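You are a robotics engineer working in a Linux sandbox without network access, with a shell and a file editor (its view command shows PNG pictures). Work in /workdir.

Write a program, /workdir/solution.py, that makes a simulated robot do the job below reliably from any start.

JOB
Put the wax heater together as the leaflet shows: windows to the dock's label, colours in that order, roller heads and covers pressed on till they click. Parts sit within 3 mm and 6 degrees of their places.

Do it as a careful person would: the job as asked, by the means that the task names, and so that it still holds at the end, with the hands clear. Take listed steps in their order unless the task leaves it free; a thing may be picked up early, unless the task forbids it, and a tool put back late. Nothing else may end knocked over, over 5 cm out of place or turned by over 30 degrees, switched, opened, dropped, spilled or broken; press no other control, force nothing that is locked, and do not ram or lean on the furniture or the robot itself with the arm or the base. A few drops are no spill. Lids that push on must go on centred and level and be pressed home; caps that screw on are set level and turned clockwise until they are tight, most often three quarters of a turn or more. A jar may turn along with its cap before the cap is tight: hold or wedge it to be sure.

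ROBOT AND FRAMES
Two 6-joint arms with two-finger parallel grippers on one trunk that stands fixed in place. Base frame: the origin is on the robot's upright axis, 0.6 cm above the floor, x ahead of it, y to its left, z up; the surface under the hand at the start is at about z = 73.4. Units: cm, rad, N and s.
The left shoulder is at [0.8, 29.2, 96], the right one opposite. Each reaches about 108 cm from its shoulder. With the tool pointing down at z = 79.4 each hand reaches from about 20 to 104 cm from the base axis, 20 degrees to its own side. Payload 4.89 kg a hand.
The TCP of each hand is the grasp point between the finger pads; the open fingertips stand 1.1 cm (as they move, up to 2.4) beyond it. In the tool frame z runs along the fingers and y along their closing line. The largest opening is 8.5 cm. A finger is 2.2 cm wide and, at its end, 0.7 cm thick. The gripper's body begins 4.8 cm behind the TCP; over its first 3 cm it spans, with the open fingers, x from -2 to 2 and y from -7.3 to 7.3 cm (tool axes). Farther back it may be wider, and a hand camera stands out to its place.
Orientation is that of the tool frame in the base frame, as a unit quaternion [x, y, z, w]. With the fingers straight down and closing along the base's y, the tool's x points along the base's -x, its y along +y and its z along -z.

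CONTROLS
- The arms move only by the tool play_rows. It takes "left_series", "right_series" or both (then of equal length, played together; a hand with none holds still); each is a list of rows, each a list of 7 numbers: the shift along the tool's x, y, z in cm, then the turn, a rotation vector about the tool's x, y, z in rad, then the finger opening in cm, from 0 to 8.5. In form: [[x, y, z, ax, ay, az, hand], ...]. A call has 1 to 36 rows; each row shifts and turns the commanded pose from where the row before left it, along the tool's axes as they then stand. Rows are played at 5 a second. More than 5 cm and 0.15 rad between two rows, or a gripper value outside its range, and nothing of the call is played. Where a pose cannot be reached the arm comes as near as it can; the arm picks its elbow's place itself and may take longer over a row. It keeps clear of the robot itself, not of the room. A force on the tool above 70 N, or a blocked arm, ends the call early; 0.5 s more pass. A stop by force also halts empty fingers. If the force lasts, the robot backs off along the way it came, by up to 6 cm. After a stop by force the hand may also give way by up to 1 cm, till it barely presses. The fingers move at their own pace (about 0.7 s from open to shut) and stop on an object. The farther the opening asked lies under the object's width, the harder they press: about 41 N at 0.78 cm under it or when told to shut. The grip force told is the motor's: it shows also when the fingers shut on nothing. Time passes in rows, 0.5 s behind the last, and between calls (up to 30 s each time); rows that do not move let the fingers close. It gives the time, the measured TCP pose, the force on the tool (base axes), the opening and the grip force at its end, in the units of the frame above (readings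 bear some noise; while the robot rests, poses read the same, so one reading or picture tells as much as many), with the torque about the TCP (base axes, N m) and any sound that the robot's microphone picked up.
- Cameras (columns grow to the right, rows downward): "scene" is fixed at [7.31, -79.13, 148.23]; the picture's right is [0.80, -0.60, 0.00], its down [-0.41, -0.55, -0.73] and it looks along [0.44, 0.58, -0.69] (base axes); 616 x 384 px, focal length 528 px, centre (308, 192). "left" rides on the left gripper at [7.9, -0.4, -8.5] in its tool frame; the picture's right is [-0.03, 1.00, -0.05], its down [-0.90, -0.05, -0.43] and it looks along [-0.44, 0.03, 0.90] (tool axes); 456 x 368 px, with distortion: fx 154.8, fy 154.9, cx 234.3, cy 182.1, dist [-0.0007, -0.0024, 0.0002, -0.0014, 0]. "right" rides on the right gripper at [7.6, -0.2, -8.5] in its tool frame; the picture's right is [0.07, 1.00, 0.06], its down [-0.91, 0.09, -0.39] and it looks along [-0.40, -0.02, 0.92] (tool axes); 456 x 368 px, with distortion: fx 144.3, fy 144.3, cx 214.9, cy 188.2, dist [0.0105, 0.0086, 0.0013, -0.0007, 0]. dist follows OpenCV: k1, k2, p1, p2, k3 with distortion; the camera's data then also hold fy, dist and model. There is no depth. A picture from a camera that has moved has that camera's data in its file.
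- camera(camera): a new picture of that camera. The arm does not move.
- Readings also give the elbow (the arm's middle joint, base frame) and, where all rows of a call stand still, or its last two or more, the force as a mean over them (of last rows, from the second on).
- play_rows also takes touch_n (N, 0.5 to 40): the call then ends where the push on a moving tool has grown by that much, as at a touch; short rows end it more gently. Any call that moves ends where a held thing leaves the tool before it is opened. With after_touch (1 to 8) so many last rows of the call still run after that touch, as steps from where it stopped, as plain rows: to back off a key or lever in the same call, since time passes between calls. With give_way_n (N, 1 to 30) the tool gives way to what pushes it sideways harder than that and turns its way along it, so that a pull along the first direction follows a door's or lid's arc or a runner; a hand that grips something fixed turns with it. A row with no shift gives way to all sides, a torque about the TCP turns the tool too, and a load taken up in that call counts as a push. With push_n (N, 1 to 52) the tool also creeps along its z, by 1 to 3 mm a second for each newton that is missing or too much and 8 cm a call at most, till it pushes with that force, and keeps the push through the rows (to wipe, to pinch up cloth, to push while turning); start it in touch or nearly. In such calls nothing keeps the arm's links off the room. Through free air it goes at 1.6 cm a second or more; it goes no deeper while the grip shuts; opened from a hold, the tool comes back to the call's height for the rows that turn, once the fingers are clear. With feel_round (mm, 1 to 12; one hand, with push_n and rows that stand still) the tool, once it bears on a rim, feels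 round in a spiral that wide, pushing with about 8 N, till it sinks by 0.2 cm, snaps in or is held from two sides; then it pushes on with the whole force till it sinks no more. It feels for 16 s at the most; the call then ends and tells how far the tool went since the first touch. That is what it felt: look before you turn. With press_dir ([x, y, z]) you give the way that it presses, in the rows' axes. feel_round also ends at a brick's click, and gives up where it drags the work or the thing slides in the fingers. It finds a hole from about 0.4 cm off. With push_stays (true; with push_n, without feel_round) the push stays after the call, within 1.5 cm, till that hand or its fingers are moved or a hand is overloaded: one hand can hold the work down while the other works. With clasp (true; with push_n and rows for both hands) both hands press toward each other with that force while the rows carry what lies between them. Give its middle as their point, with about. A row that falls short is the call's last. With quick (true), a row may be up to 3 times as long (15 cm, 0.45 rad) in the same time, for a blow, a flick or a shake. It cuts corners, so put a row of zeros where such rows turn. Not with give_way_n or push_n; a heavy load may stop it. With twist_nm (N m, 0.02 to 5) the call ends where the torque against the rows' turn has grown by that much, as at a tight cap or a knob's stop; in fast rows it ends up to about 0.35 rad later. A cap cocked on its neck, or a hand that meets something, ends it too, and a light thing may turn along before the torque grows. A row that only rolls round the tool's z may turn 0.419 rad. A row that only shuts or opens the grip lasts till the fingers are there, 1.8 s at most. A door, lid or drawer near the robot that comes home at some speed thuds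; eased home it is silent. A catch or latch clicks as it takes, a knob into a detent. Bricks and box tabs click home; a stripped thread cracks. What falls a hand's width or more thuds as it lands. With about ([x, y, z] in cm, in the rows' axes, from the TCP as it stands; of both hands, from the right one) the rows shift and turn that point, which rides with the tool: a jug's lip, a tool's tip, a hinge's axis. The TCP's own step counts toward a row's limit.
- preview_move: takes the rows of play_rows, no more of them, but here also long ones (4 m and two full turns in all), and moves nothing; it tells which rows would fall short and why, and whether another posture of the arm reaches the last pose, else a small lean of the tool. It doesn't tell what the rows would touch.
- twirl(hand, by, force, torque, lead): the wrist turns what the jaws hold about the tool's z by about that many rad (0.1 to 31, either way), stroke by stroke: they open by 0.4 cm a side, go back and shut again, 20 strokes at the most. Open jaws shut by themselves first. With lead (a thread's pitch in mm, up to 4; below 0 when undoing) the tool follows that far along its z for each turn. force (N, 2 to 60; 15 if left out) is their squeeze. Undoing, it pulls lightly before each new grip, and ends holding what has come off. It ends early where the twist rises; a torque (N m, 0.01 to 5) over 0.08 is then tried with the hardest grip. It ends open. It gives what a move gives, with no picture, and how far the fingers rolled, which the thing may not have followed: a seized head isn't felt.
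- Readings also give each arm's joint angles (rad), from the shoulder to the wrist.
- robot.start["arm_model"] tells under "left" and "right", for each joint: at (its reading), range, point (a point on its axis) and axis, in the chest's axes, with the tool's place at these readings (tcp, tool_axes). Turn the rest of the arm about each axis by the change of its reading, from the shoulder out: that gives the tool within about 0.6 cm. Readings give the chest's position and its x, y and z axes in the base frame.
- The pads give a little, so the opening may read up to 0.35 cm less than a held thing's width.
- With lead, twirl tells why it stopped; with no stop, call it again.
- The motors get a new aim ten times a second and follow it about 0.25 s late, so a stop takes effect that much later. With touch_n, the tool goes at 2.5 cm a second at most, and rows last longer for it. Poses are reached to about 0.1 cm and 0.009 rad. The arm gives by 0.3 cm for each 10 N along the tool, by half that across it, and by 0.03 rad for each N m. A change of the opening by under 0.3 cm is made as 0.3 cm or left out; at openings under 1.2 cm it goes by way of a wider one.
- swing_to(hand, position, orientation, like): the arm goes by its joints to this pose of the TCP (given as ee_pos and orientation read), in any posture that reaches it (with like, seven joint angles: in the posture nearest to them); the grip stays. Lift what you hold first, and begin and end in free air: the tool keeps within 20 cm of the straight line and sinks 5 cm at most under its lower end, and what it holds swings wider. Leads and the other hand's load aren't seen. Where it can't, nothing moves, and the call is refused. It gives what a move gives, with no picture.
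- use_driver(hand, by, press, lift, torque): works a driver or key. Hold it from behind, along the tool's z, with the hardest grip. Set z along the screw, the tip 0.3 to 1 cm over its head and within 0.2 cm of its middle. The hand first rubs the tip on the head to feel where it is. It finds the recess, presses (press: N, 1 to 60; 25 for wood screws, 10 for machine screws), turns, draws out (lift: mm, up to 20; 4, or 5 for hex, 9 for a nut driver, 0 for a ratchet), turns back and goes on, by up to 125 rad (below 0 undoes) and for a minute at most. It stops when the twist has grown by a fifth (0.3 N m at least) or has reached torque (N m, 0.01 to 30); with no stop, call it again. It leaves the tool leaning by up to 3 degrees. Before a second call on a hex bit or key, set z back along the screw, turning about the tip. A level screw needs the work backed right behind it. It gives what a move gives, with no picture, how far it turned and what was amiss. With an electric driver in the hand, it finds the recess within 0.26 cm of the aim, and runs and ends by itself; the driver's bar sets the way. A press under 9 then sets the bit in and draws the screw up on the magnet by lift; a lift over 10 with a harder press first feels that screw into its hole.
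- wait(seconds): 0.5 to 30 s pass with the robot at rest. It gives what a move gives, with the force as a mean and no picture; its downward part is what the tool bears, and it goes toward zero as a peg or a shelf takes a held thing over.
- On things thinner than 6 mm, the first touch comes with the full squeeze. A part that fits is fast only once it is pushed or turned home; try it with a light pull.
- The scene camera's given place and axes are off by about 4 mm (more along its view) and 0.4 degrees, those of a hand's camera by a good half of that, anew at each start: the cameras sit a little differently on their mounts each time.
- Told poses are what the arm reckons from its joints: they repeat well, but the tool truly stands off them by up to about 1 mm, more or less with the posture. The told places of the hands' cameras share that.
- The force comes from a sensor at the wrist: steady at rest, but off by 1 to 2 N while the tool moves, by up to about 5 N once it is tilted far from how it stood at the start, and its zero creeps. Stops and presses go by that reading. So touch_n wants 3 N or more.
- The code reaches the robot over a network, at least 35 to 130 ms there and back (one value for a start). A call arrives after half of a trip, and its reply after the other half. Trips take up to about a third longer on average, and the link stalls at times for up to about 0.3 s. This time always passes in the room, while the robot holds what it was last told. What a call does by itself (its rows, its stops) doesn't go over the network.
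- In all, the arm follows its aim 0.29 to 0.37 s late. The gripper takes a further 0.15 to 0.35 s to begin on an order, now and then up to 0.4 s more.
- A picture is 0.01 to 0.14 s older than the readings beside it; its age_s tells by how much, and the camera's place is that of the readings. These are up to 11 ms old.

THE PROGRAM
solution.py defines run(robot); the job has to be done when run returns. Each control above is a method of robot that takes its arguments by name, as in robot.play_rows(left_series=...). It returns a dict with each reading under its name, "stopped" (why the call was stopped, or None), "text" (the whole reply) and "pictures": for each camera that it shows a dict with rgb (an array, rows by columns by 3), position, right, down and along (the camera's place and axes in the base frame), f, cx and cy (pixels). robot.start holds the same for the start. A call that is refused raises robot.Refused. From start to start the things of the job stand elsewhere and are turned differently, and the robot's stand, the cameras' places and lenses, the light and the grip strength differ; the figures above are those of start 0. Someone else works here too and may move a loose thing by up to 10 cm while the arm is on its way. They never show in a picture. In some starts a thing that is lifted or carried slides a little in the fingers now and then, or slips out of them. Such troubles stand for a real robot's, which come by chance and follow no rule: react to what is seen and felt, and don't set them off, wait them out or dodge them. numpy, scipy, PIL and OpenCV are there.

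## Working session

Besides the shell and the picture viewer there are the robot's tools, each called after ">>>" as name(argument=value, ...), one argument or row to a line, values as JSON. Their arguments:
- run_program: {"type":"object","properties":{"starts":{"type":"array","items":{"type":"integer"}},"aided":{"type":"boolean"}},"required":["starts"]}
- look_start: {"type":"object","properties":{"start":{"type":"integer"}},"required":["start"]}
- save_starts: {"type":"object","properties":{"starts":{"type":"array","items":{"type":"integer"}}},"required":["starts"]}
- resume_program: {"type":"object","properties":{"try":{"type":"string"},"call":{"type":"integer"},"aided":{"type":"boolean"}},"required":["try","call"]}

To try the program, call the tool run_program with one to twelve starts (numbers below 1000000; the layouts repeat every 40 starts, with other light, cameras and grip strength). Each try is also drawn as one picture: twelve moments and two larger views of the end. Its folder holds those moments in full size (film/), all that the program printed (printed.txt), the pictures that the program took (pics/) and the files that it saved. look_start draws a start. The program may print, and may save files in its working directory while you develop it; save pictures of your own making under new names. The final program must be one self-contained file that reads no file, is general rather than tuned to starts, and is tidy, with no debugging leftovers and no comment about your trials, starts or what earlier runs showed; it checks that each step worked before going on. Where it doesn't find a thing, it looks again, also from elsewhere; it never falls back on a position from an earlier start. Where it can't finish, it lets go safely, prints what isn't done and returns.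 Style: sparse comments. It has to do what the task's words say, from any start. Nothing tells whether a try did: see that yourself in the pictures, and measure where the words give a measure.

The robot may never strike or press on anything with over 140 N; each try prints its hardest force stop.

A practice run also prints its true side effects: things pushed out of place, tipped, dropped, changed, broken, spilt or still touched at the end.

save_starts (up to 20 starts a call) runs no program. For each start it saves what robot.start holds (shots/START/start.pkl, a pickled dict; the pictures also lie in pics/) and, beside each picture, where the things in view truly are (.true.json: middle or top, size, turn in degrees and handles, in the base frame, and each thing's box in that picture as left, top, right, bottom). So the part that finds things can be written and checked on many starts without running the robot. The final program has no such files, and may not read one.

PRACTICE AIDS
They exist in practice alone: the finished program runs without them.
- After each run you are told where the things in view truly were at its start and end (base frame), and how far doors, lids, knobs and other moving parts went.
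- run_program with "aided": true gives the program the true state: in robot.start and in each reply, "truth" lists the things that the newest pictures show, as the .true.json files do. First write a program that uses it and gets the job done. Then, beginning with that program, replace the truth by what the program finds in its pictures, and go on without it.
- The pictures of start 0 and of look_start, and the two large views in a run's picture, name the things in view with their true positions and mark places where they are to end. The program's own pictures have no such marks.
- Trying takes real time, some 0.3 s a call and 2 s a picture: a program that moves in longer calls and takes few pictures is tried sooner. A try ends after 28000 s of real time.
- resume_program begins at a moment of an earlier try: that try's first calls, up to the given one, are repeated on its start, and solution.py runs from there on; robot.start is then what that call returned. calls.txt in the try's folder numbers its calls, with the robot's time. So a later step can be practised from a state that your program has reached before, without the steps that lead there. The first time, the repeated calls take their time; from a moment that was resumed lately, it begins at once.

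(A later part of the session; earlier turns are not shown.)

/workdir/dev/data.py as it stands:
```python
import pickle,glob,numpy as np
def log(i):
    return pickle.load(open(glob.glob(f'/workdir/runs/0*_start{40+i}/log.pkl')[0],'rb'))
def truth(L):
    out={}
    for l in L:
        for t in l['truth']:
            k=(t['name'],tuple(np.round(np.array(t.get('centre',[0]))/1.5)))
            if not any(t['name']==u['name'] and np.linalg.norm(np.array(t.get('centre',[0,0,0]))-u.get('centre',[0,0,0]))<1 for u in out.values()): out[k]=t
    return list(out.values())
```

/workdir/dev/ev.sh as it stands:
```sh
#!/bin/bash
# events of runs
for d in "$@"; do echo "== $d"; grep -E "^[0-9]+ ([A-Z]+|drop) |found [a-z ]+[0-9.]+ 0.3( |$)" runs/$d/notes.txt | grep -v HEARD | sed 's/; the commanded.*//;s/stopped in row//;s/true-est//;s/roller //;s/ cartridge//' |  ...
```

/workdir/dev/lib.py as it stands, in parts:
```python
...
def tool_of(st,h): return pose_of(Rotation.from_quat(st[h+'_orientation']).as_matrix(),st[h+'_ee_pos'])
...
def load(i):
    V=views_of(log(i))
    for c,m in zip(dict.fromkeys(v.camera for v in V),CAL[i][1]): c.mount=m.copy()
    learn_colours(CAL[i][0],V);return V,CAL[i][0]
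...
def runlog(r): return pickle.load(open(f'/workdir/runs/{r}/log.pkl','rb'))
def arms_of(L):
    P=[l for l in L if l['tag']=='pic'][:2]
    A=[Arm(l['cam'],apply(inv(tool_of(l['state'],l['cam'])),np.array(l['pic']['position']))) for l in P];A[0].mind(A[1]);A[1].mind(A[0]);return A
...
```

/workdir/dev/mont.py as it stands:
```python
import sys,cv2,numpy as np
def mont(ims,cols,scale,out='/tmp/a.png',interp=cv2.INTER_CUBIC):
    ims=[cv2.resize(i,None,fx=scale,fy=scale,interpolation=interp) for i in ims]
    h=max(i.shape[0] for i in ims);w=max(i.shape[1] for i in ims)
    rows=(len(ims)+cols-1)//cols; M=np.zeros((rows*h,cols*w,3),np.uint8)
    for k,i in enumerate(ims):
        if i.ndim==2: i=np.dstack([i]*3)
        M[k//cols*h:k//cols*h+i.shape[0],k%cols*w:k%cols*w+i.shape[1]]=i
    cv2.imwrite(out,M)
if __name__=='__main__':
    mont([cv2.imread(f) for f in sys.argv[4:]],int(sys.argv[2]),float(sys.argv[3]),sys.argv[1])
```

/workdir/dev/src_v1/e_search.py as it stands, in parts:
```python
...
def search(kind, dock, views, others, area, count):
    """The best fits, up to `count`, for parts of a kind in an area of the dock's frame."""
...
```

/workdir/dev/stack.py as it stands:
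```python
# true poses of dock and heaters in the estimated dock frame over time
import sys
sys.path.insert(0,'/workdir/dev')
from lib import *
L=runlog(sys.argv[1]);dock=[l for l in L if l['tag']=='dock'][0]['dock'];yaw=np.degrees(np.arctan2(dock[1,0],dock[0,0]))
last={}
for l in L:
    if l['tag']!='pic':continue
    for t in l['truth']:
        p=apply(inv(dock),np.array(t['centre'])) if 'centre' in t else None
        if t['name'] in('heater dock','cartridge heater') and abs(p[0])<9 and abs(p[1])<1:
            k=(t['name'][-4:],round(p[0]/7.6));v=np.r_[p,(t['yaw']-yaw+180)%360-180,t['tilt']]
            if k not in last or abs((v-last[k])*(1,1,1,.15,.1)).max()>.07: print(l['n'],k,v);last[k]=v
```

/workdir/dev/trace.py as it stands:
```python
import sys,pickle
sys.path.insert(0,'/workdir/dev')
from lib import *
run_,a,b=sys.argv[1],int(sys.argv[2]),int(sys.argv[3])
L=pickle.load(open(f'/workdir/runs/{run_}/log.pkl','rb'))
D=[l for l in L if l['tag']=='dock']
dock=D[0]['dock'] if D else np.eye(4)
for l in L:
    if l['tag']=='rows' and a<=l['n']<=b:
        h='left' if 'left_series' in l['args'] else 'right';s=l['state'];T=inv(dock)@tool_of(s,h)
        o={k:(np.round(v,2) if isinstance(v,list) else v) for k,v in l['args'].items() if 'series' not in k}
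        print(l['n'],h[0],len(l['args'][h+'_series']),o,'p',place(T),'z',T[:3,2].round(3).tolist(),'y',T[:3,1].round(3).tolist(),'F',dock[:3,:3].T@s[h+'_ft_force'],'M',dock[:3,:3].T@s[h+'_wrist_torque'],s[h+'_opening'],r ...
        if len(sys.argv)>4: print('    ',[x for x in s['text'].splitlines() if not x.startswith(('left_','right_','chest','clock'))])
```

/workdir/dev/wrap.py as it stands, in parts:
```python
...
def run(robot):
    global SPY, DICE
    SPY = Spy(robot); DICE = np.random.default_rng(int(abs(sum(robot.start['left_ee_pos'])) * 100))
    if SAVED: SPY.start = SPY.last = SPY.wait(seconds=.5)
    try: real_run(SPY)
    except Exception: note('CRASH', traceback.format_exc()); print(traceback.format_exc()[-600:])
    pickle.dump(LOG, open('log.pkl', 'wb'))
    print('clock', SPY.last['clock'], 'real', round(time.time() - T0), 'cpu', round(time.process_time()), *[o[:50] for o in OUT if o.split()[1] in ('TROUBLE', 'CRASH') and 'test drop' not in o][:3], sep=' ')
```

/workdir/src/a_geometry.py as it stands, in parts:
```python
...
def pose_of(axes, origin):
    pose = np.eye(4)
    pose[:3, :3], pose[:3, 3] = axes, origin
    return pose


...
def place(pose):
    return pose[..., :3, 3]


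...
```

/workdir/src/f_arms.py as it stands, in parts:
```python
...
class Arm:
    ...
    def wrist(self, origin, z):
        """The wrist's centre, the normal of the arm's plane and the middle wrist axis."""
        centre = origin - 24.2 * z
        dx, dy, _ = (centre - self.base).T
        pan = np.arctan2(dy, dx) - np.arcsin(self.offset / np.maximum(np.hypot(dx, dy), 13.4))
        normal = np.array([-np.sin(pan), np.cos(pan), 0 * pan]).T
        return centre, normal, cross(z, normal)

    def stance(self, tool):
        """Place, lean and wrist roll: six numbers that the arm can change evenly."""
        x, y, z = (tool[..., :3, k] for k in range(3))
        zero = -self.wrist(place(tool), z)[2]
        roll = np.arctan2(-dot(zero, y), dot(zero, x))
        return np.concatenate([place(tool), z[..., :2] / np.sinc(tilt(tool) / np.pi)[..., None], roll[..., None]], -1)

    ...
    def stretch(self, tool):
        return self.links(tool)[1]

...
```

```bash
cd /workdir && cat > dev/forces.py <<'E'
import sys,glob,re
for f in sorted(glob.glob('/workdir/runs/'+sys.argv[2]+'/notes.txt')):
    k=None;out=[]
    for l in open(f):
        w=l.split()
        if len(w)<2: continue
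        if w[1]=='carried': k=' '.join(w[2:4]); 
        if w[1]=='over' and sys.argv[1] in k: out.append(f'\n  {w[0]}')
        if w[1] in('mouth','lower','light','press') and sys.argv[1] in k:
            v=[float(x) for x in re.findall(r'-?\d+\.\d*',l)]
            out.append(f"{w[1][:2]} {v[2]:.2f}/{v[5]:.0f}{'*' if 'True' in l else ''}{'s' if 'stopped' in l else ''}")
    print(f.split('/')[-2],*out)
E
python3 dev/forces.py cartridge '01[367]*' | awk '{printf "%s%s", (/^0/?"\n":" |"), $0}' | sed 's/mo [0-9.]*\/-*[0-9]*s* //g' | cut -c1-230; echo;  python3 dev/forces.py head '01[367]*' | cut -c1-120
```

```text
013_start0  |  137 lo 0.14/9 pr -0.07/24  |  160 lo 0.76/20 pr 0.38/19 pr -0.08/39  |  185 lo 0.46/13 pr -0.09/23
013_start3
013_start6  |  192 lo 0.56/20 pr 0.13/19  |  217 lo 0.61/16 pr -0.05/20  |  241 lo 0.44/13 pr -0.03/24
013_start8  |  175 lo 0.26/10 pr -0.08/25  |  199 lo 0.72/18 pr 0.24/19 pr -0.08/39  |  224 lo 0.79/20 pr 0.37/20 pr -0.10/39
016_start15  |  350 lo 0.56/12 li -0.05/16 pr -0.07/40  |  420 lo 0.83/17 li 0.58/17 pr -0.09/39
016_start18  |  140 lo 0.58/8 li -0.04/18 pr -0.06/40  |  167 lo 0.66/15 li 0.19/14 pr -0.16/39  |  210 lo 0.59/14 li 0.02/14 pr -0.05/40
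016_start2  |  166 li 7.88/17 pr 5.55/17 pr 2.62/17  |  244 lo 0.69/16 li 0.40/16 pr -0.11/40  |  288 lo 0.48/10 li -0.05/18 pr -0.13/42
016_start3  |  226 lo 0.60/9 li -0.05/17 pr -0.10/40  |  250 li 7.18/10 pr 4.20/11 pr 1.21/11  |  302 lo 0.82/14 li 0.32/14 pr -0.11/40
016_start6  |  182 lo 0.77/16 li 0.44/16 pr -0.13/40  |  206 lo 0.68/13 li 0.10/13 pr -0.08/39  |  230 lo 0.96/19 li 0.95/19 pr -0.12/37
016_start8  |  181 lo 0.52/10 li 0.17/18 pr 0.14/41  |  207 lo 1.09/19 li 1.07/19 pr -0.09/38  |  232 lo 0.84/20 li 0.83/19 pr -0.09/38
017_start1  |  273 lo 1.01/13 li -0.04/18 pr -0.10/40  |  298 li 7.99/18 pr -0.36/20  |  362 li 8.62/18 pr 8.33/39 pr 8.20/49  |  420 li 8.61/18 pr 6.14/40 pr 6.00/48  |  508 li 8.55/18 pr 8.48/40 pr 5.24/50  |  658 li 8.52/19 pr 
017_start12  |  195 lo 0.82/20 li 0.79/19 pr -0.03/39  |  219 lo 0.70/15 li 0.30/15 pr -0.07/41  |  244 lo 0.24/7 li -0.06/20 pr -0.07/40
017_start20
017_start26  |  358 lo 1.15/18 li 1.03/18 pr -0.11/38  |  382 lo 0.44/8 li -0.08/18 pr -0.09/41  |  482 lo 0.86/17 li 0.58/16 pr -0.62/37
017_start30  |  168 lo 0.76/13 li 0.01/13 pr -0.18/40  |  194 lo 0.55/9 li -0.05/17 pr -0.10/40  |  280 lo 0.61/9 li -0.05/18 pr -0.07/40
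017_start4  |  342 lo 0.36/8 li -0.07/20 pr -0.08/40  |  368 lo 0.34/10 li -0.03/18 pr -0.05/40  |  490 lo 0.51/14 li 0.17/14 pr -0.20/39
017_start7  |  341 lo 0.88/18 li 0.84/18 pr -0.08/39  |  365 lo 0.92/18 li 0.78/18 pr 0.03/40  |  408 lo 0.97/20 li 0.94/20 pr -0.07/39
017_start9  |  270 lo 0.62/16 li 0.35/15 pr -0.08/41  |  377 lo 0.93/18 li 0.73/18 pr -0.07/40

013_start0 
  209 mo 0.73/1s pr 0.41/27 pr -0.04/43* 
  236 mo 0.65/-1s pr -0.03/27* 
  258 mo 0.64/-4s pr -0.02/29*
013_start3
013_start6 
  266 mo 0.63/1s pr 0.01/31* 
  309 mo 0.68/-1s pr -0.04/29* 
  374 mo 0.88/1s pr -0.02/28*
013_start8 
  247 mo 0.72/1s pr -0.02/26* 
  270 mo 0.71/1s pr 0.04/29* 
  491 mo 0.71/-0s pr 0.07/29*
016_start15
016_start18 
  237 mo 0.62/1s li 0.38/18 pr -0.09/31* 
  264 mo 0.70/2s li 0.53/19 pr -0.07/26* 
  288 mo 0.62/2s li 0.37/18 pr -0.11/30*
016_start2 
  312 mo 0.70/1s li 0.52/19 pr 0.29/31 pr -0.13/44* 
  337 mo 0.69/-1s li 0.40/19 pr -0.06/30* 
  418 mo 0.65/1s li 0.34/18 pr -0.10/30*
016_start3 
  369 mo 0.83/1s li 0.56/19 pr 0.10/31* 
  453 mo 0.80/2s li 0.58/19 pr 0.03/26* 
  495 mo 0.65/1s li 0.38/19 pr -0.03/33*
016_start6 
  255 mo 0.65/1s li 0.14/15 pr -0.02/32* 
  282 mo 0.65/0s li 0.30/19 pr -0.10/31* 
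  362 mo 0.68/2s li 0.43/17 pr -0.01/31*
016_start8 
  258 mo 0.67/-0s li 0.42/18 pr -0.09/29* 
  282 mo 0.72/0s li 0.38/20 pr -0.04/31* 
  326 mo 0.79/2s li 0.48/17 pr -0.03/30*
017_start1
017_start12 
  312 mo 0.63/-1s li 0.32/19 pr -0.10/32* 
  506 mo 0.52/-0s lo 0.53/-0s li 0.13/18 pr -0.63/26 pr -0.91/40 pr -4.03/18 
  515 li -4.07/18 pr -4.19/30 pr -6.22/-1 pr -9.11/4 
  521 li -9.66/5 pr -10.35/25 pr -11.16/34 pr -11.22/53
017_start20
017_start26 
  514 mo 0.64/-1s li 0.39/20 pr -0.07/30* 
  539 mo 0.72/1s li 0.41/18 pr -0.06/32* 
  562 mo 0.69/0s li 0.37/18 pr 0.00/31*
017_start30 
  304 mo 0.70/2s li 0.40/19 pr -0.06/31* 
  349 mo 0.87/2s li 0.64/19 pr 0.07/25* 
  393 mo 0.56/-1s li -0.01/14*
017_start4 
  514 mo 0.67/2s li 0.47/19 pr -0.03/23* 
  539 mo 0.74/5s li 0.57/19 pr 0.38/31 pr -0.15/42* 
  703 mo 0.74/3s li 0.57/19 pr 0.04/28*
017_start7 
  515 mo 0.77/2s li 0.45/18 pr -0.02/30* 
  621 mo 0.70/2s li 0.40/17 pr -0.06/32*
017_start9
```

```bash
cd /workdir && python3 dev/forces.py cover '01[367]*' | cut -c1-120; cat runs/01[67]*/notes.txt | grep -E " (hover|gripped|carried) " | sed 's/ cartridge//; s/roller //; s/true-est//' | awk '/hover/{h=$4; hz=$6" "$7} /gripped/{g=$0; gs=$6; n=0} /carried/{ if(n==0 && gs>1.2) print "hover",h,hz,"|",g,"||",$0; n++}' | sed 's/yaw [-0-9.]* //g' | cut -c1-200
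```

```text
013_start0 
  279 mo 4.50/2 lo 0.14/10 pr 0.00/26* 
  304 mo 4.46/-2 lo 0.14/3 pr 0.01/25* 
  326 mo 4.40/-4 lo 0.09/4 pr -0.05/23*
013_start3
013_start6 
  397 mo 4.42/1 lo 0.11/6 pr 0.05/24 pr -0.04/37* 
  563 mo 4.47/-0 lo 0.20/9 pr 0.10/23*
013_start8 
  612 mo 4.49/0 lo 0.19/6 pr 0.06/22*
016_start15
016_start18
016_start2 
  485 mo 4.48/1 lo 0.08/1 li 0.00/20 pr -0.09/30* 
  510 mo 4.44/-1 lo 3.93/0s 
  514 mo 4.40/-1 lo 0.19/4 li 0.06/21 pr 0.04/31 pr -0.15/40* 
  561 mo 4.49/-0 lo 0.30/5 li 0.19/20* pr 0.16/29* pr 0.10/42*
016_start3 
  537 mo 4.43/2 lo 0.12/4 li 0.05/19 pr -0.04/30* 
  563 mo 4.49/-3 lo 0.14/1 li 0.05/19 pr -0.02/30* 
  587 mo 4.41/-2 lo 0.17/2 li 0.03/18*
016_start6 
  385 mo 4.45/1 lo 0.13/7 li 0.05/21 pr -0.04/28* 
  409 mo 4.51/1 lo 0.14/5 li 0.10/20 pr -0.02/28* 
  435 mo 4.46/1 lo 0.13/4 li 0.07/20 pr -0.00/30*
016_start8 
  350 mo 4.52/0 lo 0.09/4 li 0.05/18 pr -0.03/29* 
  376 mo 4.44/0 lo 0.05/3 li -0.02/18 pr -0.13/31* 
  421 mo 4.47/1 lo 0.10/6 li 0.08/19 pr -0.06/30*
017_start1
017_start12
017_start20
017_start26 
  586 mo 4.47/1 lo -0.02/0 li -1.63/13 pr -1.75/29*
017_start30 
  417 mo 4.54/2 lo 3.67/2s 
  421 mo 4.48/2 lo 3.69/2s 
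  425 mo 4.49/1 lo 0.07/1 li -0.22/20 pr -0.24/30 pr -0.39/41* 
  450 mo 4.47/2 lo 0.12/6 li 0.07/20 pr -0.01/30*
017_start4 
  769 mo 4.43/2 lo 0.08/6 li 0.05/19 pr -0.05/29* 
  793 mo 4.46/4 lo 0.12/8 li 0.10/19 pr -0.03/26*
017_start7
017_start9
hover 0.26 y 61 | 207 gripped green 2.31 0.78 1.3 |  [-0.   -0.07  0.1 ] tilt 90/91 || 209 carried green 2.31 0.72 0.8 |  [-0.03  0.12 -0.02] tilt 1/0
hover 0.42 x 0 | 303 gripped head 4.68 0.78 1.6 |  [0.1  0.03 0.04] tilt 90/90 || 305 carried head 4.68 0.74 0.2 |  [ 0.11 -0.03  0.06] tilt 90/90
hover 0.51 x 15 | 295 gripped yellow 4.67 0.76 2.2 |  [-0.07  0.01  0.03] tilt 0/0 || 297 carried yellow 4.67 0.74 0.9 |  [-0.44 -0.23  0.18] tilt 1/0
hover 0.42 x 45 | 582 gripped cover 5.59 0.77 5.0 |  [-0.03 -0.01 -0.01] tilt 90/90 || 585 carried cover 5.59 0.74 0.1 |  [ 0.17 -0.08  1.69] tilt 1/0
hover 0.45 y 37 | 258 gripped heater 3.41 0.57 1.6 |  [0.01 0.   0.05] tilt 82/82 || 260 carried heater 3.41 0.7 1.2 |  [-0.13 -0.03 -0.04] tilt 1/0
hover 0.65 y 0 | 267 gripped pink 2.29 0.76 1.3 |  [-0.03  0.02 -0.01] tilt 0/0 || 269 carried pink 2.29 0.76 0.9 |  [-0.04 -0.05  0.02] tilt 0/0
```

```bash
cd /workdir && cat > dev/slides.py <<'E'
import sys,glob,re
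import numpy as np
n=0
for f in sorted(glob.glob('/workdir/runs/'+sys.argv[1]+'/notes.txt')):
    Ls=open(f).read().splitlines()
    for i,l in enumerate(Ls):
        w=l.split()
        if len(w)>2 and w[1]=='hover': h=l.split('|')[0].split()[-5:];first=True
        if len(w)>2 and w[1]=='carried' and 'true-est' in l and first:
            n+=1;first=False
            e=np.array(re.search(r'true-est \[(.*?)\]',l).group(1).split(),float)
            sl='SLID' in Ls[i+1]
            if np.linalg.norm(e)>.25 or sl: print(f.split('/')[-2][1:].replace('start',''),*h,l.replace('true-est','').replace(' cartridge','').replace('roller ','').replace('carried ',''),'=> '+Ls[i+1].split('true-est')[1] if sl else '')
print(n)
E
python3 dev/slides.py '01[67]*' | sed 's/yaw [-0-9.]* //g'
```

```text
16_15 right y 0 0 5.7 158 heater 3.41 0.77 1.2 |  [ 0.03 -0.04 -0.51] tilt 0/0 
16_2 right y 0 0 4.0 165 green 2.29 0.69 0.6 |  [ 0.02 -0.02 -0.29] tilt 0/0 
16_2 right x 0 0 6.2 205 cover 5.6 0.64 0.6 |  [ 0.07  0.   -0.4 ] tilt 92/90 
16_3 right y 0 0 4.0 249 yellow 2.26 0.77 0.4 |  [-0.02  0.07 -0.32] tilt 0/0 
16_3 left x 0 0 6.2 517 cover 5.62 0.69 4.0 |  [ 0.51 -0.14 -2.09] tilt 90/90 =>  [-0.03  0.01  0.08] tilt 90/89
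17_1 right x 15 15 2.9 297 yellow 4.67 0.74 0.9 |  [-0.44 -0.23  0.18] tilt 1/0 
17_12 left x 45 45 2.6 505 head 4.72 0.77 1.6 |  [-0.03 -0.   -0.03] tilt 1/0 =>  [-0.79 -0.12  0.25] tilt 1/4
17_20 right y 29 37 6.7 210 heater 3.39 0.79 2.0 |  [-0.01 -0.21 -0.24] tilt 3/0 =>  [ 0.    0.08 -0.03] tilt 3/3
17_26 right y 17 30 3.3 481 green 2.28 0.72 1.7 |  [-0.06  0.03  0.07] tilt 1/0 =>  [-0.05  0.16  0.57] tilt 1/1
17_26 left x 45 45 4.6 585 cover 5.59 0.74 0.1 |  [ 0.17 -0.08  1.69] tilt 1/0 
17_30 right y 0 0 5.7 139 heater 3.4 0.73 3.2 |  [-0.06  0.01 -1.08] tilt 1/0 =>  [-0.03 -0.05 -0.05] tilt 1/0
17_30 right x 45 45 4.6 416 cover 5.61 0.61 1.5 |  [ 0.16  0.02 -0.3 ] tilt 2/0 =>  [ 0.14 -0.03  0.2 ] tilt 2/1
17_4 left x 45 45 5.2 251 heater 5.61 0.79 1.1 |  [-0.   -0.   -0.08] tilt 0/0 =>  [-0.11  0.02 -0.13] tilt 0/2
17_4 right x 16 75 2.3 402 green 4.75 0.55 6.6 |  [-1.88 -0.1   0.58] tilt 91/90 =>  [-0.65  0.02 -0.02] tilt 91/94
17_7 left y 37 45 3.5 260 heater 3.41 0.7 1.2 |  [-0.13 -0.03 -0.04] tilt 1/0 =>  [-0.15  0.   -0.37] tilt 1/1
17_7 right y 0 0 4.0 364 yellow 2.27 0.82 1.5 |  [-0.08  0.17 -0.33] tilt 1/0 =>  [-0.13  0.14 -0.06] tilt 1/2
17_7 right x 0 0 6.2 648 cover 5.6 0.71 2.0 |  [-0.18  0.02 -0.6 ] tilt 93/90 =>  [-0.12 -0.07  0.04] tilt 93/93
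17_9 left x 0 0 4.0 65 head 4.67 0.8 0.9 |  [-0.07  0.07 -0.32] tilt 94/90 
17_9 left x 0 0 6.2 493 cover 5.6 0.7 7.8 |  [ 0.55 -0.03 -2.21] tilt 90/90 =>  [ 0.24  0.03 -0.23] tilt 90/88
17_9 right x 0 0 6.2 549 cover 5.68 0.5 0.4 |  [-0.39 -0.33 -2.1 ] tilt 90/90 
17_9 right x 0 0 6.2 638 cover 5.83 0.44 3.5 |  [-0.23 -0.13 -2.15] tilt 90/90 
176
```

```bash
cd /workdir && python3 dev/trace.py 017_start9 463 493 | sed 's/ z \[.*\] F / F /' | cut -c1-170; dev/ev.sh 017_start4 017_start7 017_start20 017_start26 017_start30 | grep -v "test drop" | cut -c1-75 | paste -sd'|' | sed 's/==/\n==/g; s/TROUBLE/T/g'
```

```text
464 l 16 {} p [ 13.12 -11.21   4.91] F [0.57 0.44 1.8 ] M [-0.1   0.1   0.03] 5.89 977.8 test drop
465 l 8 {} p [ 13.11 -11.21   4.92] F [0.97 0.56 0.7 ] M [-0.04  0.06  0.  ] 5.89 980.1 
466 l 9 {} p [ 15.06 -13.87   4.93] F [ 0.32  4.53 10.9 ] M [-0.09 -0.3   0.12] 5.8 982.7 
467 l 4 {} p [ 15.06 -13.9    4.92] F [ 0.98  6.77 20.  ] M [-0.05 -0.22  0.18] 5.8 984.2 
468 l 8 {} p [ 15.07 -13.92   4.91] F [-0.63  5.37 20.1 ] M [-0.14 -0.22  0.17] 5.8 986.5 
469 l 1 {} p [ 15.04 -13.98   4.95] F [ 2.37  2.25 11.3 ] M [ 0.07 -0.09  0.06] 5.77 987.5 
470 l 1 {} p [ 15.07 -13.99   4.98] F [-0.35  0.88  4.1 ] M [-0.03 -0.1   0.04] 5.77 988.4 
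471 l 4 {} p [ 15.02 -14.     4.94] F [ 0.49  0.23 13.  ] M [-0.    0.24  0.19] 5.71 990.0 
472 l 4 {} p [ 15.02 -14.     4.93] F [-2.22  3.57 19.9 ] M [-0.26 -0.32  0.17] 5.71 991.5 
473 l 8 {} p [ 15.03 -14.     4.91] F [ 1.45  2.49 18.5 ] M [-0.16 -0.23  0.02] 5.71 993.8 
474 l 1 {} p [ 15.01 -13.99   4.91] F [-1.6  1.5 12.7] M [-0.15 -0.26  0.05] 5.71 994.8 
475 l 1 {} p [ 14.92 -14.06   4.86] F [2.18 0.43 3.4 ] M [ 0.05 -0.03  0.04] 5.71 995.7 
476 l 4 {} p [ 14.95 -14.06   4.86] F [-2.59 -0.26 10.9 ] M [-0.08 -0.05  0.02] 5.68 997.4 
477 l 4 {} p [ 15.07 -13.99   4.85] F [-0.15 -0.81 17.5 ] M [ 0.1   0.51 -0.08] 5.68 998.9 
478 l 8 {} p [ 15.1  -13.95   4.8 ] F [ 3.18  0.5  14.7 ] M [-0.06  0.3  -0.05] 5.63 1001.2 
479 l 1 {} p [ 15.11 -13.96   4.79] F [0.29 1.72 8.  ] M [ 0.08 -0.04  0.05] 5.63 1002.1 
480 l 4 {} p [ 15.11 -13.99   4.79] F [ 0.16  2.31 12.7 ] M [ 0.13 -0.19  0.1 ] 5.63 1003.7 
481 l 4 {} p [ 15.04 -14.     4.76] F [ 3.7   3.33 16.3 ] M [-0.07  0.27 -0.02] 5.63 1005.3 
482 l 8 {} p [ 15.   -14.01   4.75] F [-0.09  1.5  18.3 ] M [0.12 0.19 0.03] 5.63 1007.6 
483 l 1 {} p [ 14.99 -14.03   4.76] F [0.68 3.65 9.4 ] M [-0.05 -0.22  0.12] 5.63 1008.5 
484 l 1 {} p [ 14.93 -14.02   4.8 ] F [ 0.61 -0.06  1.  ] M [-0.03 -0.09 -0.03] 5.63 1009.4 
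485 l 4 {} p [ 15.   -14.02   4.78] F [-1.35  0.72  6.9 ] M [-0.23 -0.1  -0.01] 5.63 1011.0 
486 l 4 {} p [ 15.02 -14.     4.77] F [ 0.74 -0.66 10.4 ] M [ 0.04  0.27 -0.01] 5.63 1012.5 
487 l 4 {} p [ 15.03 -13.99   4.76] F [-1.54  0.61 17.8 ] M [-0.54 -0.39  0.02] 5.63 1014.1 
488 l 8 {} p [ 15.05 -13.97   4.75] F [-3.99 -0.35 18.5 ] M [ 0.02 -0.26 -0.1 ] 5.63 1016.4 
489 l 1 {} p [ 15.   -14.01   4.75] F [-0.39  1.38 10.1 ] M [-0.23 -0.2  -0.01] 5.6 1017.3 
490 l 1 {} p [ 14.94 -14.11   4.77] F [-0.08 -0.41  1.2 ] M [ 0.1  -0.05  0.01] 5.6 1018.3 
491 l 4 {} p [ 15.   -14.02   4.74] F [-0.98 -1.96  4.9 ] M [ 0.14 -0.11 -0.  ] 5.6 1019.9 
492 l 4 {} p [ 14.99 -14.01   4.73] F [-1.71  1.8   8.6 ] M [-0.11 -0.15  0.03] 5.6 1021.4 

== 017_start4|56 MOVE cover early|83 T the rows must be a list of 1 to 36 entries|85 drop heater 22 36|129 drop heater 16 26|176 PECK heater inf|180 PECK heater inf|184 PECK heater inf|188 PECK heater inf|216 MOVE heater 0.25|251 SLID heater |  [-0.11  0.02 -0.13] yaw 0.2 tilt 0/2|253 PECK heater inf|257 PECK heater inf|284 MOVE heater 0.25|392 MOVE green 0.25|398 drop green 21 25|402 SLID green |  [-0.65  0.02 -0.02] yaw -0.2 tilt 91/94|446 drop green 2 26|555 MOVE head 0.25|562 drop head 8 23|591 found head 0.5 0.3 |  [-18.71  20.38  14.01] yaw -11.0 tilt 1/125|598 T the head is not where it was seen|625 found head 0.72 0.3 |  [-0.04  0.04 -0.14] yaw -0.4 tilt 117/118|633 MOVE head 0.25|639 drop head 26 34|675 MOVE head 0.25|725 drop cover 5 36|816 drop cover 29 36|843 found cover 0.4 0.3 |  [ 0.01 -0.05 -2.42] yaw -0.6 tilt 0/4|851 T the cover is not where it was seen|879 found cover 0.5 0.3 |  [-0.13  7.5   0.09] yaw -0.4 tilt 0/1|889 T the cover has been moved|916 found cover 0.53 0.3 |  [-0.72  0.57 -2.64] yaw 1.4 tilt 0/12|932 T the cover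 is not where it was seen|960 found cover 0.33 0.3 |  [ 0.16  8.73 -1.73] yaw -1.3 tilt 0/9|968 T the cover is not where it was seen|995 found cover 0.53 0.3 |  [-0.15  7.42  0.17] yaw -0.2 tilt 0/4|1011 T there is no room to take the cover|1038 found cover 0.32 0.3 |  [-0.4   6.34 -5.53] yaw -1.9 tilt 0/19|1054 T the cover is not where it was seen|1081 found cover 0.37 0.3 |  [-0.07  6.72  0.01] yaw -1.8 tilt 0/7|1097 T the cover is not where it was seen|
== 017_start7|122 drop heater 2 30|166 drop heater 11 30|216 drop heater 9 36|244 found head 0.47 0.3 |  [-1.3   3.06 -4.3 ] yaw -7.9 tilt 99/122|260 SLID heater |  [-0.15  0.   -0.37] yaw -0.7 tilt 1/1|262 PECK heater inf|266 PECK heater inf|270 PECK heater inf|274 PECK heater inf|278 PECK heater inf|282 PECK heater inf|286 PECK heater inf|290 PECK heater inf|294 PECK heater inf|298 PECK heater inf|302 PECK heater inf|306 PECK heater inf|310 PECK heater inf|364 SLID yellow |  [-0.13  0.14 -0.06] yaw 0.2 tilt 1/2|381 MOVE pink 0.25|430 drop head 19 24|471 drop head 2 21|530 MOVE head 0.25|536 T  12 (left hand): the held thing left the tool|577 drop head 11 27|641 MOVE cover 0.25|648 SLID cover |  [-0.12 -0.07  0.04] yaw 0.4 tilt 93/93|656 T there is no room to take the head|688 T there is no room to take the head|721 T there is no room to take the head|753 T there is no room to take the head|786 T there is no room to take the head|820 T there is no room to take the head|851 T there is no room to take the head|882 T there is no room to take the head|
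== 017_start20|66 MOVE head early|91 drop heater 16 24|118 found heater 0.34 0.3 |  [-0.18  2.97  0.08] yaw 0.7 tilt 0/0|118 found cover 0.52 0.3 |  [12.78 -5.06 -5.27] yaw 50.4 tilt 90/78|160 T the heater is not where it was seen|187 found heater 0.8 0.3 |  [-0.01 -0.02 -0.04] yaw -0.4 tilt 66/66|210 SLID heater |  [ 0.    0.08 -0.03] yaw -0.4 tilt 3/3|227 T the arm fell short|236 T the arm fell short|245 T the arm fell short|254 T the arm fell short|264 T the arm fell short|273 T the arm fell short|282 T the arm fell short|291 T the arm fell short|
== 017_start26|64 drop heater 5 34|66 T  3 (left hand): the held thing left the tool|169 drop heater 2 17|215 MOVE heater 0.25|249 drop heater 13 35|295 MOVE heater 0.25|404 drop green 25 31|431 found green 0.4 0.3 |  [ 1.21 -0.14  0.95] yaw 84.0 tilt 47/69|439 T the green is not where it was seen|466 found green 0.63 0.3 |  [ 0.   -0.26  0.93] yaw -1.1 tilt 47/56|481 SLID green |  [-0.05  0.16  0.57] yaw 0.1 tilt 1/1|496 PRESSED green -0.08 False|618 drop cover 23 30|653 MOVE cover 0.25|679 drop cover 15 28|715 MOVE cover 0.25|741 drop cover 27 35|779 MOVE cover 0.25|804 drop cover 20 35|847 drop cover 7 24|849 T  3 (left hand): the held thing left the tool|893 drop cover 9 36|936 T the rows must be a list of 1 to 36 entries|
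== 017_start30|112 MOVE heater 0.25|139 SLID heater |  [-0.03 -0.05 -0.05] yaw 0.0 tilt 1/0|210 MOVE pink 0.25|216 drop pink 15 29|216 T  9 (right hand): the held thing left the tool|253 MOVE pink 0.25|319 MOVE head 0.25|366 MOVE head 0.25|416 SLID cover |  [ 0.14 -0.03  0.2 ] yaw 0.4 tilt 2/1|419 PECK cover inf|423 PECK cover inf|466 MOVE cover 0.25|472 drop cover 10 25|499 found cover 0.56 0.3 |  [-1.03 -0.14 -1.91] yaw 0.2 tilt 0/8|507 T the cover is not where it was seen|535 found cover 0.48 0.3 |  [ 0.07 -0.    0.04] yaw 0.8 tilt 90/91|549 drop cover 12 30|592 drop cover 25 29|620 found cover 0.46 0.3 |  [-0.88  0.06 -3.04] yaw 0.4 tilt 0/7|636 T the cover is not where it was seen|663 found cover 0.34 0.3 |  [ 1.17  6.76 10.22] yaw -5.2 tilt 0/95|671 T the cover is not where it was seen|699 found cover 0.4 0.3 |  [ 4.81 -1.65  7.44] yaw 2.2 tilt 0/15|707 T the cover is not where it was seen|735 found cover 0.36 0.3 |  [-2.55  6.9  -3.77] yaw 0.6 tilt 0/5|743 T the cover is not where it was seen
```

```bash
cd /workdir && awk '$1>=165 && $1<=196' runs/017_start4/notes.txt | grep -vE "found|  over" | cut -c1-130; awk '$1>=252 && $1<=320' runs/017_start7/notes.txt | grep -vE "found|  over|PECK" | cut -c1-130; python3 dev/stack.py 017_start7 | head -20;  python3 dev/trace.py 017_start20 222 236 | cut -c1-250
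```

```text
166 inspect heater 4 0.75 2.42 | true-est [ 0.08  0.02 -0.  ] yaw -0.0 tilt 0/0
168 hover heater 0.61 left y 0 0 5.7 | true-est [ 0.08  0.02 -0.  ] yaw -0.0 tilt 0/0
171 gripped heater 3.41 0.77 0.6 | true-est [-0.02  0.02 -0.  ] yaw 0.1 tilt 0/0
174 carried heater 3.41 0.77 0.1 | true-est [ 0.01 -0.03 -0.03] yaw -0.3 tilt 1/0
176   mouth [0.01 0.13 2.07] [0.9, 0.1, -0.5] False stopped in row 18
176 PECK heater inf
178 carried heater 3.41 0.79 0.3 | true-est [-0.09 -0.07 -0.  ] yaw 0.1 tilt 0/0
180   mouth [0.06 0.02 2.36] [0.4, -0.6, 0.4] False stopped in row 8 
180 PECK heater inf
182 carried heater 3.41 0.74 0.4 | true-est [-0.02 -0.08 -0.05] yaw 0.1 tilt 0/0
184   mouth [0.06 0.02 2.08] [0.4, -0.7, 0.2] False stopped in row 11
184 PECK heater inf
186 carried heater 3.41 0.76 0.2 | true-est [-0.05 -0.05  0.02] yaw 0.2 tilt 0/0
188   mouth [0.01 0.04 2.18] [2.0, 0.1, -0.3] False stopped in row 9 
188 PECK heater inf
190 carried heater 3.41 0.8 0.4 | true-est [-0.06 -0.11  0.01] yaw 0.2 tilt 0/0
192   mouth [ 0.02 -0.08  2.03] [0.4, -0.1, -0.7] False stopped in row 10
193   lower [0.02 0.03 0.08] [-2.6, 0.8, 0.5] False 
194   light [ 0.03 -0.03 -0.01] [-7.1, 2.4, 18.2] False 
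195   press [ 0.03 -0.03 -0.02] [-8.0, 2.6, 23.0] False 
253 inspect heater 4 0.63 1.23 | true-est [-0.06  0.04  0.05] yaw -4.7 tilt 82/82
255 hover heater 0.45 left y 37 45 3.5 | true-est [-0.06  0.04  0.05] yaw -4.7 tilt 82/82
258 gripped heater 3.41 0.57 1.6 | true-est [0.01 0.   0.05] yaw -4.5 tilt 82/82
260 carried heater 3.41 0.7 1.2 | true-est [-0.13 -0.03 -0.04] yaw -0.7 tilt 1/0
260 SLID heater | true-est [-0.15  0.   -0.37] yaw -0.7 tilt 1/1
262   mouth [0.02 0.09 2.45] [-1.0, -1.7, -1.7] False stopped in row 19
264 carried heater 3.41 0.71 0.5 | true-est [-0.1  -0.01 -0.36] yaw -1.0 tilt 2/1
266   mouth [-0.06 -0.01  2.52] [0.1, -0.9, -1.0] False stopped in row 9 
268 carried heater 3.41 0.71 0.4 | true-est [-0.13  0.01 -0.37] yaw -1.0 tilt 2/0
270   mouth [0.13 0.   2.5 ] [-0.8, -2.1, 0.4] False stopped in row 10
272 carried heater 3.41 0.71 0.4 | true-est [-0.08  0.01 -0.39] yaw -0.4 tilt 1/0
274   mouth [-0.02  0.13  2.53] [1.0, -1.6, 0.1] False stopped in row 10
276 carried heater 3.41 0.71 0.5 | true-est [-0.11 -0.03 -0.35] yaw -0.9 tilt 2/0
278   mouth [-0.03 -0.03  2.54] [-1.6, -1.5, -0.3] False stopped in row 10
280 carried heater 3.41 0.71 0.4 | true-est [-0.11  0.   -0.36] yaw -0.7 tilt 1/0
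282   mouth [-0.1   0.05  2.77] [-0.8, -0.4, -0.3] False stopped in row 8 
284 carried heater 3.41 0.72 0.5 | true-est [-0.08  0.01 -0.33] yaw -0.7 tilt 2/0
286   mouth [0.   0.01 2.72] [-0.7, -1.6, 0.7] False stopped in row 11
288 carried heater 3.41 0.71 0.4 | true-est [-0.16 -0.04 -0.37] yaw -0.8 tilt 2/0
290   mouth [-0.05 -0.03  2.77] [-0.5, -1.3, 0.4] False stopped in row 10
292 carried heater 3.41 0.71 0.4 | true-est [-0.09  0.01 -0.41] yaw -0.7 tilt 1/0
294   mouth [ 0.04 -0.03  2.65] [0.1, -1.7, -1.1] False stopped in row 11
296 carried heater 3.41 0.72 0.5 | true-est [-0.15  0.01 -0.38] yaw 0.1 tilt 2/0
298   mouth [-0.07 -0.05  2.57] [-1.1, -1.1, 0.2] False stopped in row 11
300 carried heater 3.41 0.72 0.4 | true-est [-0.15 -0.02 -0.35] yaw 0.1 tilt 1/0
302   mouth [0.01 0.01 2.73] [-0.1, -1.9, 0.9] False stopped in row 9 
304 carried heater 3.41 0.71 0.5 | true-est [-0.16 -0.02 -0.32] yaw 0.2 tilt 1/0
306   mouth [-0.03 -0.02  2.81] [-0.1, -1.8, 1.0] False stopped in row 10
308 carried heater 3.41 0.72 0.5 | true-est [-0.1  -0.   -0.36] yaw 0.1 tilt 1/0
310   mouth [-0.07  0.02  2.74] [-0.6, -1.7, 0.3] False stopped in row 10
312 carried heater 3.41 0.71 0.5 | true-est [-0.03 -0.03 -0.33] yaw -0.3 tilt 1/0
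314   mouth [0.02 0.07 1.74] [-0.4, -2.6, -1.0] False 
315   lower [-0.02  0.05  0.42] [-1.7, -0.8, 7.6] False 
316   light [-0.14  0.03  0.35] [-3.4, 1.0, 17.6] False 
317   press [-0.16 -0.    0.33] [-5.6, 0.7, 23.2] False 
1 ('dock', 0) [-0.01 -0.11  1.88  0.19  0.  ]
73 ('ater', 0) [-0.11 -0.1  10.88  0.19  0.  ]
82 ('ater', 0) [-0.01 -0.11  6.58  0.19  0.  ]
99 ('ater', -1) [-7.53  0.02 10.78  0.19  0.  ]
108 ('ater', -1) [-7.53  0.02  6.58  0.19  0.  ]
260 ('ater', 1) [ 7.6  -0.25 10.88 -0.81  1.  ]
264 ('ater', 1) [ 7.53  0.06  9.58 -0.81  2.  ]
268 ('ater', 1) [ 7.81 -0.16  9.78 -0.81  2.  ]
272 ('ater', 1) [ 7.41 -0.13  9.68 -0.81  1.  ]
276 ('ater', 1) [ 7.6  -0.34  9.78 -0.81  2.  ]
280 ('ater', 1) [ 7.64  0.15  9.68 -0.81  1.  ]
284 ('ater', 1) [ 8.12 -0.09  9.98 -0.81  2.  ]
288 ('ater', 1) [ 7.11 -0.1   9.88 -0.81  2.  ]
292 ('ater', 1) [ 7.8  -0.36  9.88 -0.81  1.  ]
296 ('ater', 1) [ 7.39 -0.43  9.78  0.19  2.  ]
300 ('ater', 1) [7.83 0.04 9.78 0.19 1.  ]
304 ('ater', 1) [7.33 0.08 9.98 0.19 1.  ]
308 ('ater', 1) [ 8.32 -0.1   9.98  0.19  1.  ]
312 ('ater', 1) [ 6.82 -0.08  9.88 -0.81  1.  ]
321 ('ater', 1) [ 7.51 -0.14  6.58  0.19  0.  ]
223 l 17 {} p [-35.54 -11.37  18.25] z [-0.258, -0.72, -0.645] y [0.18, -0.691, 0.7] F [-0.34 -0.37  1.2 ] M [ 0.14 -0.17  0.05] 8.5 449.0 
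225 l 15 {} p [-50.31 -15.31  15.47] z [0.192, -0.275, -0.942] y [0.967, -0.11, 0.229] F [0.27 0.78 0.  ] M [-0.09  0.06 -0.04] 8.5 453.0 
227 l 20 {} p [-53.65 -17.7   17.06] z [0.534, -0.075, -0.842] y [0.688, -0.541, 0.484] F [-0.69  1.27 -0.5 ] M [-0.11 -0.07 -0.13] 8.5 456.0 
228 l 8 {} p [-53.65 -17.7   17.06] z [0.534, -0.075, -0.842] y [0.688, -0.541, 0.484] F [-0.88  1.39 -0.4 ] M [-0.13 -0.09 -0.14] 8.5 458.2 
229 l 4 {} p [-54.79 -16.79  19.71] z [0.537, -0.072, -0.841] y [0.686, -0.543, 0.484] F [-0.15  0.52 -1.  ] M [-0.03 -0.07 -0.11] 8.5 459.7 
230 l 30 {} p [-24.16 -23.05  19.4 ] z [-0.187, 0.275, -0.943] y [-0.967, 0.116, 0.226] F [-0.02 -0.2   0.5 ] M [ 0.01 -0.01  0.02] 8.5 466.9 
232 l 19 {} p [-36.5   -8.79  17.58] z [-0.432, -0.111, -0.895] y [0.313, -0.949, -0.034] F [-0.17 -0.79  2.1 ] M [ 0.12 -0.2  -0.02] 8.5 471.5 
234 l 12 {} p [-50.23 -15.29  15.56] z [0.191, -0.271, -0.944] y [0.968, -0.108, 0.227] F [ 0.2   1.09 -0.3 ] M [-0.14  0.03 -0.03] 8.5 474.8 
236 l 20 {} p [-53.78 -17.75  17.15] z [0.544, -0.075, -0.836] y [0.67, -0.561, 0.487] F [-0.23  1.83 -0.7 ] M [-0.18 -0.04 -0.18] 8.5 477.7 
```

```bash
cd /workdir && grep -ln feel_round -r dev src | head; grep -n -B3 -A6 feel_round dev/src_v1/*.py | head -60; grep -l feel_round runs/*/calls.txt; ls dev
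```

```text
dev/x3.py
dev/mini.py
dev/src_v1/h_job.py
dev/src_v1/h_job.py-215-        rig.probe(hand, shift(z=kind.depth - 0.6) @ target, 4, 0.15)
dev/src_v1/h_job.py-216-        tell('mouth')  # DEV
dev/src_v1/h_job.py-217-        if left() > kind.depth - 0.3:
dev/src_v1/h_job.py:218:            rig.press(hand, 15, feel_round=4)
dev/src_v1/h_job.py-219-            tell('feel')  # DEV
dev/src_v1/h_job.py-220-        if left() > kind.depth - 0.3 and kind is not HEAD:
dev/src_v1/h_job.py-221-            raise Trouble(f'the {kind.name} does not enter its seat')
dev/src_v1/h_job.py-222-        if left() > 1:
dev/src_v1/h_job.py-223-            rig.probe(hand, shift(z=-left() - 0.1) @ rig.tool(hand), 35 if kind.step == 1 else 12, 0.3)
dev/src_v1/h_job.py-224-            tell('lower')  # DEV
build.py
c1.py
c2.py
c3.py
c4.py
covers.py
data.py
ev.sh
ex1.py
ex2.py
ex3.py
ex4.py
forces.py
h1.py
leaf.py
lib.py
mini.py
mock.py
mont.py
moved.py
pics.py
rect0.py
slides.py
src_v1
stack.py
stack0.py
stats.py
t_hold.py
t_plan.py
t_search.py
trace.py
v0.py
wrap.py
x1.py
x2.py
x3.py
```

```bash
cd /workdir && python3 - <<'E'
import sys
sys.path.insert(0,'dev')
from lib import *
L=runlog('017_start20')
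for l in L:
    if l['tag']=='rows' and l['n'] in(225,227):
        s=l['state'];print(s['text'][:330].replace('\n',' | '));print(s['left_joint angles'],s['left_ee_pos'],s['left_elbow'])
A=arms_of(L)[0]
prev=[l for l in L if l['tag']=='rows' and l['n']==225][0]['state'];T=tool_of(prev,'left')
for r in [l for l in L if l['tag']=='rows' and l['n']==227][0]['args']['left_series']:
    T=T@pose_of(Rotation.from_rotvec(r[3:6]).as_matrix(),r[:3])
    c,n,ax=A.wrist(place(T),T[:3,2])
    print(place(T),c,round(norm((c-A.base)[:2]),1),A.stance(T)[3:],round(norm(ax),2),A.stretch(T).round(1))
E
```

```text
clock: 453.0 | left_ee_pos: [27.57, 48.03, 91.39] | left_orientation: [0.985, -0.025, -0.127, 0.113] | left_ft_force: [0.8, -0.2, 0.0] | left_wrist_torque: [0.05, 0.1, -0.04] | left_opening: 8.5 | left_gripper_force: 0.1 | left_joint angles: [-0.848, -0.435, 0.0, 2.456, 1.682, 1.62, 2.251] | left_elbow: [-5.31, 28.11, 134.51] | right_ee_pos: [41.
[-0.848, -0.435, 0.0, 2.456, 1.682, 1.62, 2.251] [27.57, 48.03, 91.39] [-5.31, 28.11, 134.51]
clock: 456.0 | left_ee_pos: [24.88, 51.14, 92.98] | left_orientation: [0.929, -0.239, 0.057, 0.275] | left_ft_force: [1.2, 0.8, -0.5] | left_wrist_torque: [-0.08, 0.1, -0.13] | left_opening: 8.5 | left_gripper_force: 0.1 | left_joint angles: [-1.319, -0.436, 0.0, 2.424, 1.426, 1.463, 1.286] | left_elbow: [2.21, 24.41, 134.51] | left hand out of r
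[-1.319, -0.436, 0.0, 2.424, 1.426, 1.463, 1.286] [24.88, 51.14, 92.98] [2.21, 24.41, 134.51]
[27.47 48.15 91.45] [ 33.46  53.68 114.23] 29.8 [-0.25 -0.23 -2.21] 1.0 27.6
[27.23 48.43 91.59] [ 32.73  54.7  114.31] 29.6 [-0.23 -0.26 -2.13] 1.0 27.6
[26.88 48.84 91.8 ] [ 31.65  56.18 114.36] 29.3 [-0.2  -0.31 -2.  ] 1.0 27.6
[26.52 49.25 92.01] [ 30.57  57.65 114.34] 29.1 [-0.17 -0.36 -1.88] 1.0 27.7
[26.17 49.66 92.22] [ 29.49  59.11 114.25] 29.1 [-0.14 -0.4  -1.75] 1.0 27.9
[25.81 50.07 92.43] [ 28.41  60.54 114.1 ] 29.1 [-0.11 -0.45 -1.62] 1.0 28.1
[25.46 50.49 92.64] [ 27.34  61.95 113.87] 29.2 [-0.08 -0.49 -1.5 ] 1.0 28.4
[25.1  50.9  92.85] [ 26.27  63.34 113.58] 29.4 [-0.05 -0.54 -1.37] 1.0 28.7
[24.75 51.31 93.06] [ 25.22  64.69 113.22] 29.7 [-0.02 -0.59 -1.24] 0.99 29.1
[24.4  51.72 93.27] [ 24.18  66.02 112.8 ] 30.1 [ 0.01 -0.63 -1.12] 0.99 29.4
[24.04 52.13 93.48] [ 23.15  67.31 112.31] 30.6 [ 0.04 -0.68 -0.99] 0.99 29.9
[23.69 52.55 93.69] [ 22.14  68.56 111.77] 31.1 [ 0.07 -0.72 -0.86] 0.99 30.3
[23.33 52.96 93.9 ] [ 21.14  69.77 111.17] 31.6 [ 0.1  -0.77 -0.74] 0.99 30.8
[22.98 53.37 94.11] [ 20.17  70.94 110.51] 32.2 [ 0.13 -0.82 -0.61] 0.99 31.3
[22.74 53.65 94.25] [ 19.52  71.71 110.04] 32.6 [ 0.15 -0.85 -0.52] 0.99 31.7
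[22.64 53.77 94.31] [ 19.25  72.02 109.84] 32.8 [ 0.16 -0.86 -0.49] 0.99 31.8
[22.64 53.77 93.47] [ 19.25  72.02 108.99] 32.8 [ 0.16 -0.86 -0.49] 0.99 31.2
[22.64 53.77 91.41] [ 19.25  72.02 106.93] 32.8 [ 0.16 -0.86 -0.49] 0.99 29.9
[22.64 53.77 90.56] [ 19.25  72.02 106.09] 32.8 [ 0.16 -0.86 -0.49] 0.99 29.4
[22.64 53.77 90.56] [ 19.25  72.02 106.09] 32.8 [ 0.16 -0.86 -0.49] 0.99 29.4
```

```bash
cd /workdir && python3 - <<'E'
import pickle
s=pickle.load(open('shots/0/start.pkl','rb'))
for h in('left','right'):
    m=s['arm_model'][h]
    print([ (j['range']) for j in (m['joints'] if 'joints' in m else m)])
import sys
sys.path.insert(0,'dev')
from lib import *
J={'left':[],'right':[]}
for r in sorted(glob.glob('runs/01[67]*')):
    for l in runlog(r[5:]):
        if l['tag']=='rows':
            for h in J: J[h].append(l['state'][h+'_joint angles'])
            t=[x for x in l['state']['text'].splitlines() if not x.startswith(('left_','right_','chest','clock','stopped','heard'))]
            t=[x for x in t if 'push' not in x and 'mean' not in x]
            if t and not(r.endswith('20') and l['n']>230): print(r,l['n'],t[0][:230])
for h in J: print(np.min(J[h],0),np.max(J[h],0))
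E
grep -h -B1 -A2 "  feel" runs/0*/notes.txt | head -30; sed -n 1,40p dev/x3.py | cut -c1-200
```

```text
162   mouth [ 0.01 -0.02  9.07] [0.0, 0.1, 2.2] 375.4 False stopped in row 4 (right hand): the force
163   feel [0.03 0.11 8.98] [1.6, 0.1, 7.7] 392.9 False 
164   lower [0.13 0.06 9.  ] [0.6, -0.3, 2.7] 394.1 False stopped in row 3 (right hand): the force
165   press [0.1  0.03 8.99] [1.0, -0.5, 10.5] 396.0 False 
--
255   mouth [0.01 0.01 2.1 ] [0.1, 0.2, 2.6] 611.1 False stopped in row 3 (right hand): the force
256   feel [-0.    0.14  2.13] [-1.3, 0.1, 9.8] 628.6 False 
257   lower [-0.01  0.11  2.13] [-0.3, 0.0, 3.2] 629.9 False stopped in row 3 (right hand): the force
258   press [-0.01  0.09  2.05] [-0.4, 0.8, 29.0] 631.8 False 
--
337   mouth [ 0.04 -0.03  2.25] [-1.2, -0.2, -2.1] 811.3 False stopped in row 4 (right hand): the force
338   feel [ 0.05 -0.33  2.18] [-0.3, -2.6, 6.2] 828.8 False 
339   lower [ 0.03 -0.37  2.22] [-1.4, -0.9, -1.1] 830.1 False stopped in row 3 (right hand): the force
340   press [ 0.13 -0.43  2.07] [-0.4, -7.6, 27.3] 831.9 False 
--
361   mouth [0.02 0.04 4.69] [-1.3, -0.4, -2.5] 883.6 False stopped in row 12 (right hand): the forc
362   feel [0.05 0.08 4.67] [-2.0, 0.3, 4.3] 901.0 False 
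363   lower [0.09 0.08 4.67] [-1.7, -0.3, -2.0] 902.3 False stopped in row 3 (right hand): the force
364   press [ 0.07 -0.02  4.57] [-0.8, 0.4, 23.6] 904.1 False 
--
210   mouth [ 0.02 -0.01  0.73] [-0.4, 0.4, 1.3] False stopped in row 12
211   feel [ 0.02 -0.04  0.59] [1.0, 1.2, 9.6] False 
212   press [ 0.01 -0.04  0.41] [2.1, 0.5, 27.4] False 
213   press [ 0.02  0.01 -0.04] [1.2, 0.2, 43.4] True 
--
237   mouth [-0.   -0.02  0.65] [-0.2, 0.1, -1.3] False stopped in row 13
238   feel [-0.01 -0.11  0.41] [0.3, -0.2, 4.6] False 
239   press [ 0.   -0.09 -0.03] [0.2, -0.9, 27.1] True 
243 released roller head | true-est [0.06 0.06 0.06] yaw 0.7 tilt 1/0
--
def real_run(robot):
    rig = Rig(robot); dock = SAVED['dock']; h = 'right' if robot.start['right_opening'] < 6 else 'left'; rig.asked[h] = 0
    arm = rig.arms[HANDS.index(h)]
    T0 = nudged(rig.tool(h), np.r_[dock[:3, :3] @ (-.02, .21, -2.15), 0, 0, 0])
    def show(w):
        s = rig.state; E = place(inv(dock) @ rig.tool(h)) - place(inv(dock) @ T0); F = dock[:3, :3].T @ s[h + '_ft_force']
        print(w, E, F.round(), 'SNAP' * rig.clicked, end=' | ')
    for dx, dy, feel in ((0, .25, 0), (0, -.25, 0), (0, .5, 0), (0, -.5, 0), (.25, 0, 0), (0, .25, 4), (0, -.25, 4), (.25, 0, 4), (0, .5, 6), (0, -.5, 6), (0, .12, 0), (0, -.12, 0), (0, 0, 0)):
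        T = nudged(T0, np.r_[dock[:3, :3] @ (dx, dy, 0), 0, 0, 0])
        rig.follow(arm, [shift(z=1.6) @ T]); rig.probe(h, T, 4, .15); show((dx, dy))
        if feel: rig.press(h, 12, feel_round=feel); show('feel')
        rig.press(h, 20); show(20); print()
        if rig.clicked: break
        rig.probe(h, shift(z=1.6) @ rig.tool(h), 40, .3)Traceback (most recent call last):
  File "<stdin>", line 5, in <module>
TypeError: string indices must be integers, not 'str'
```

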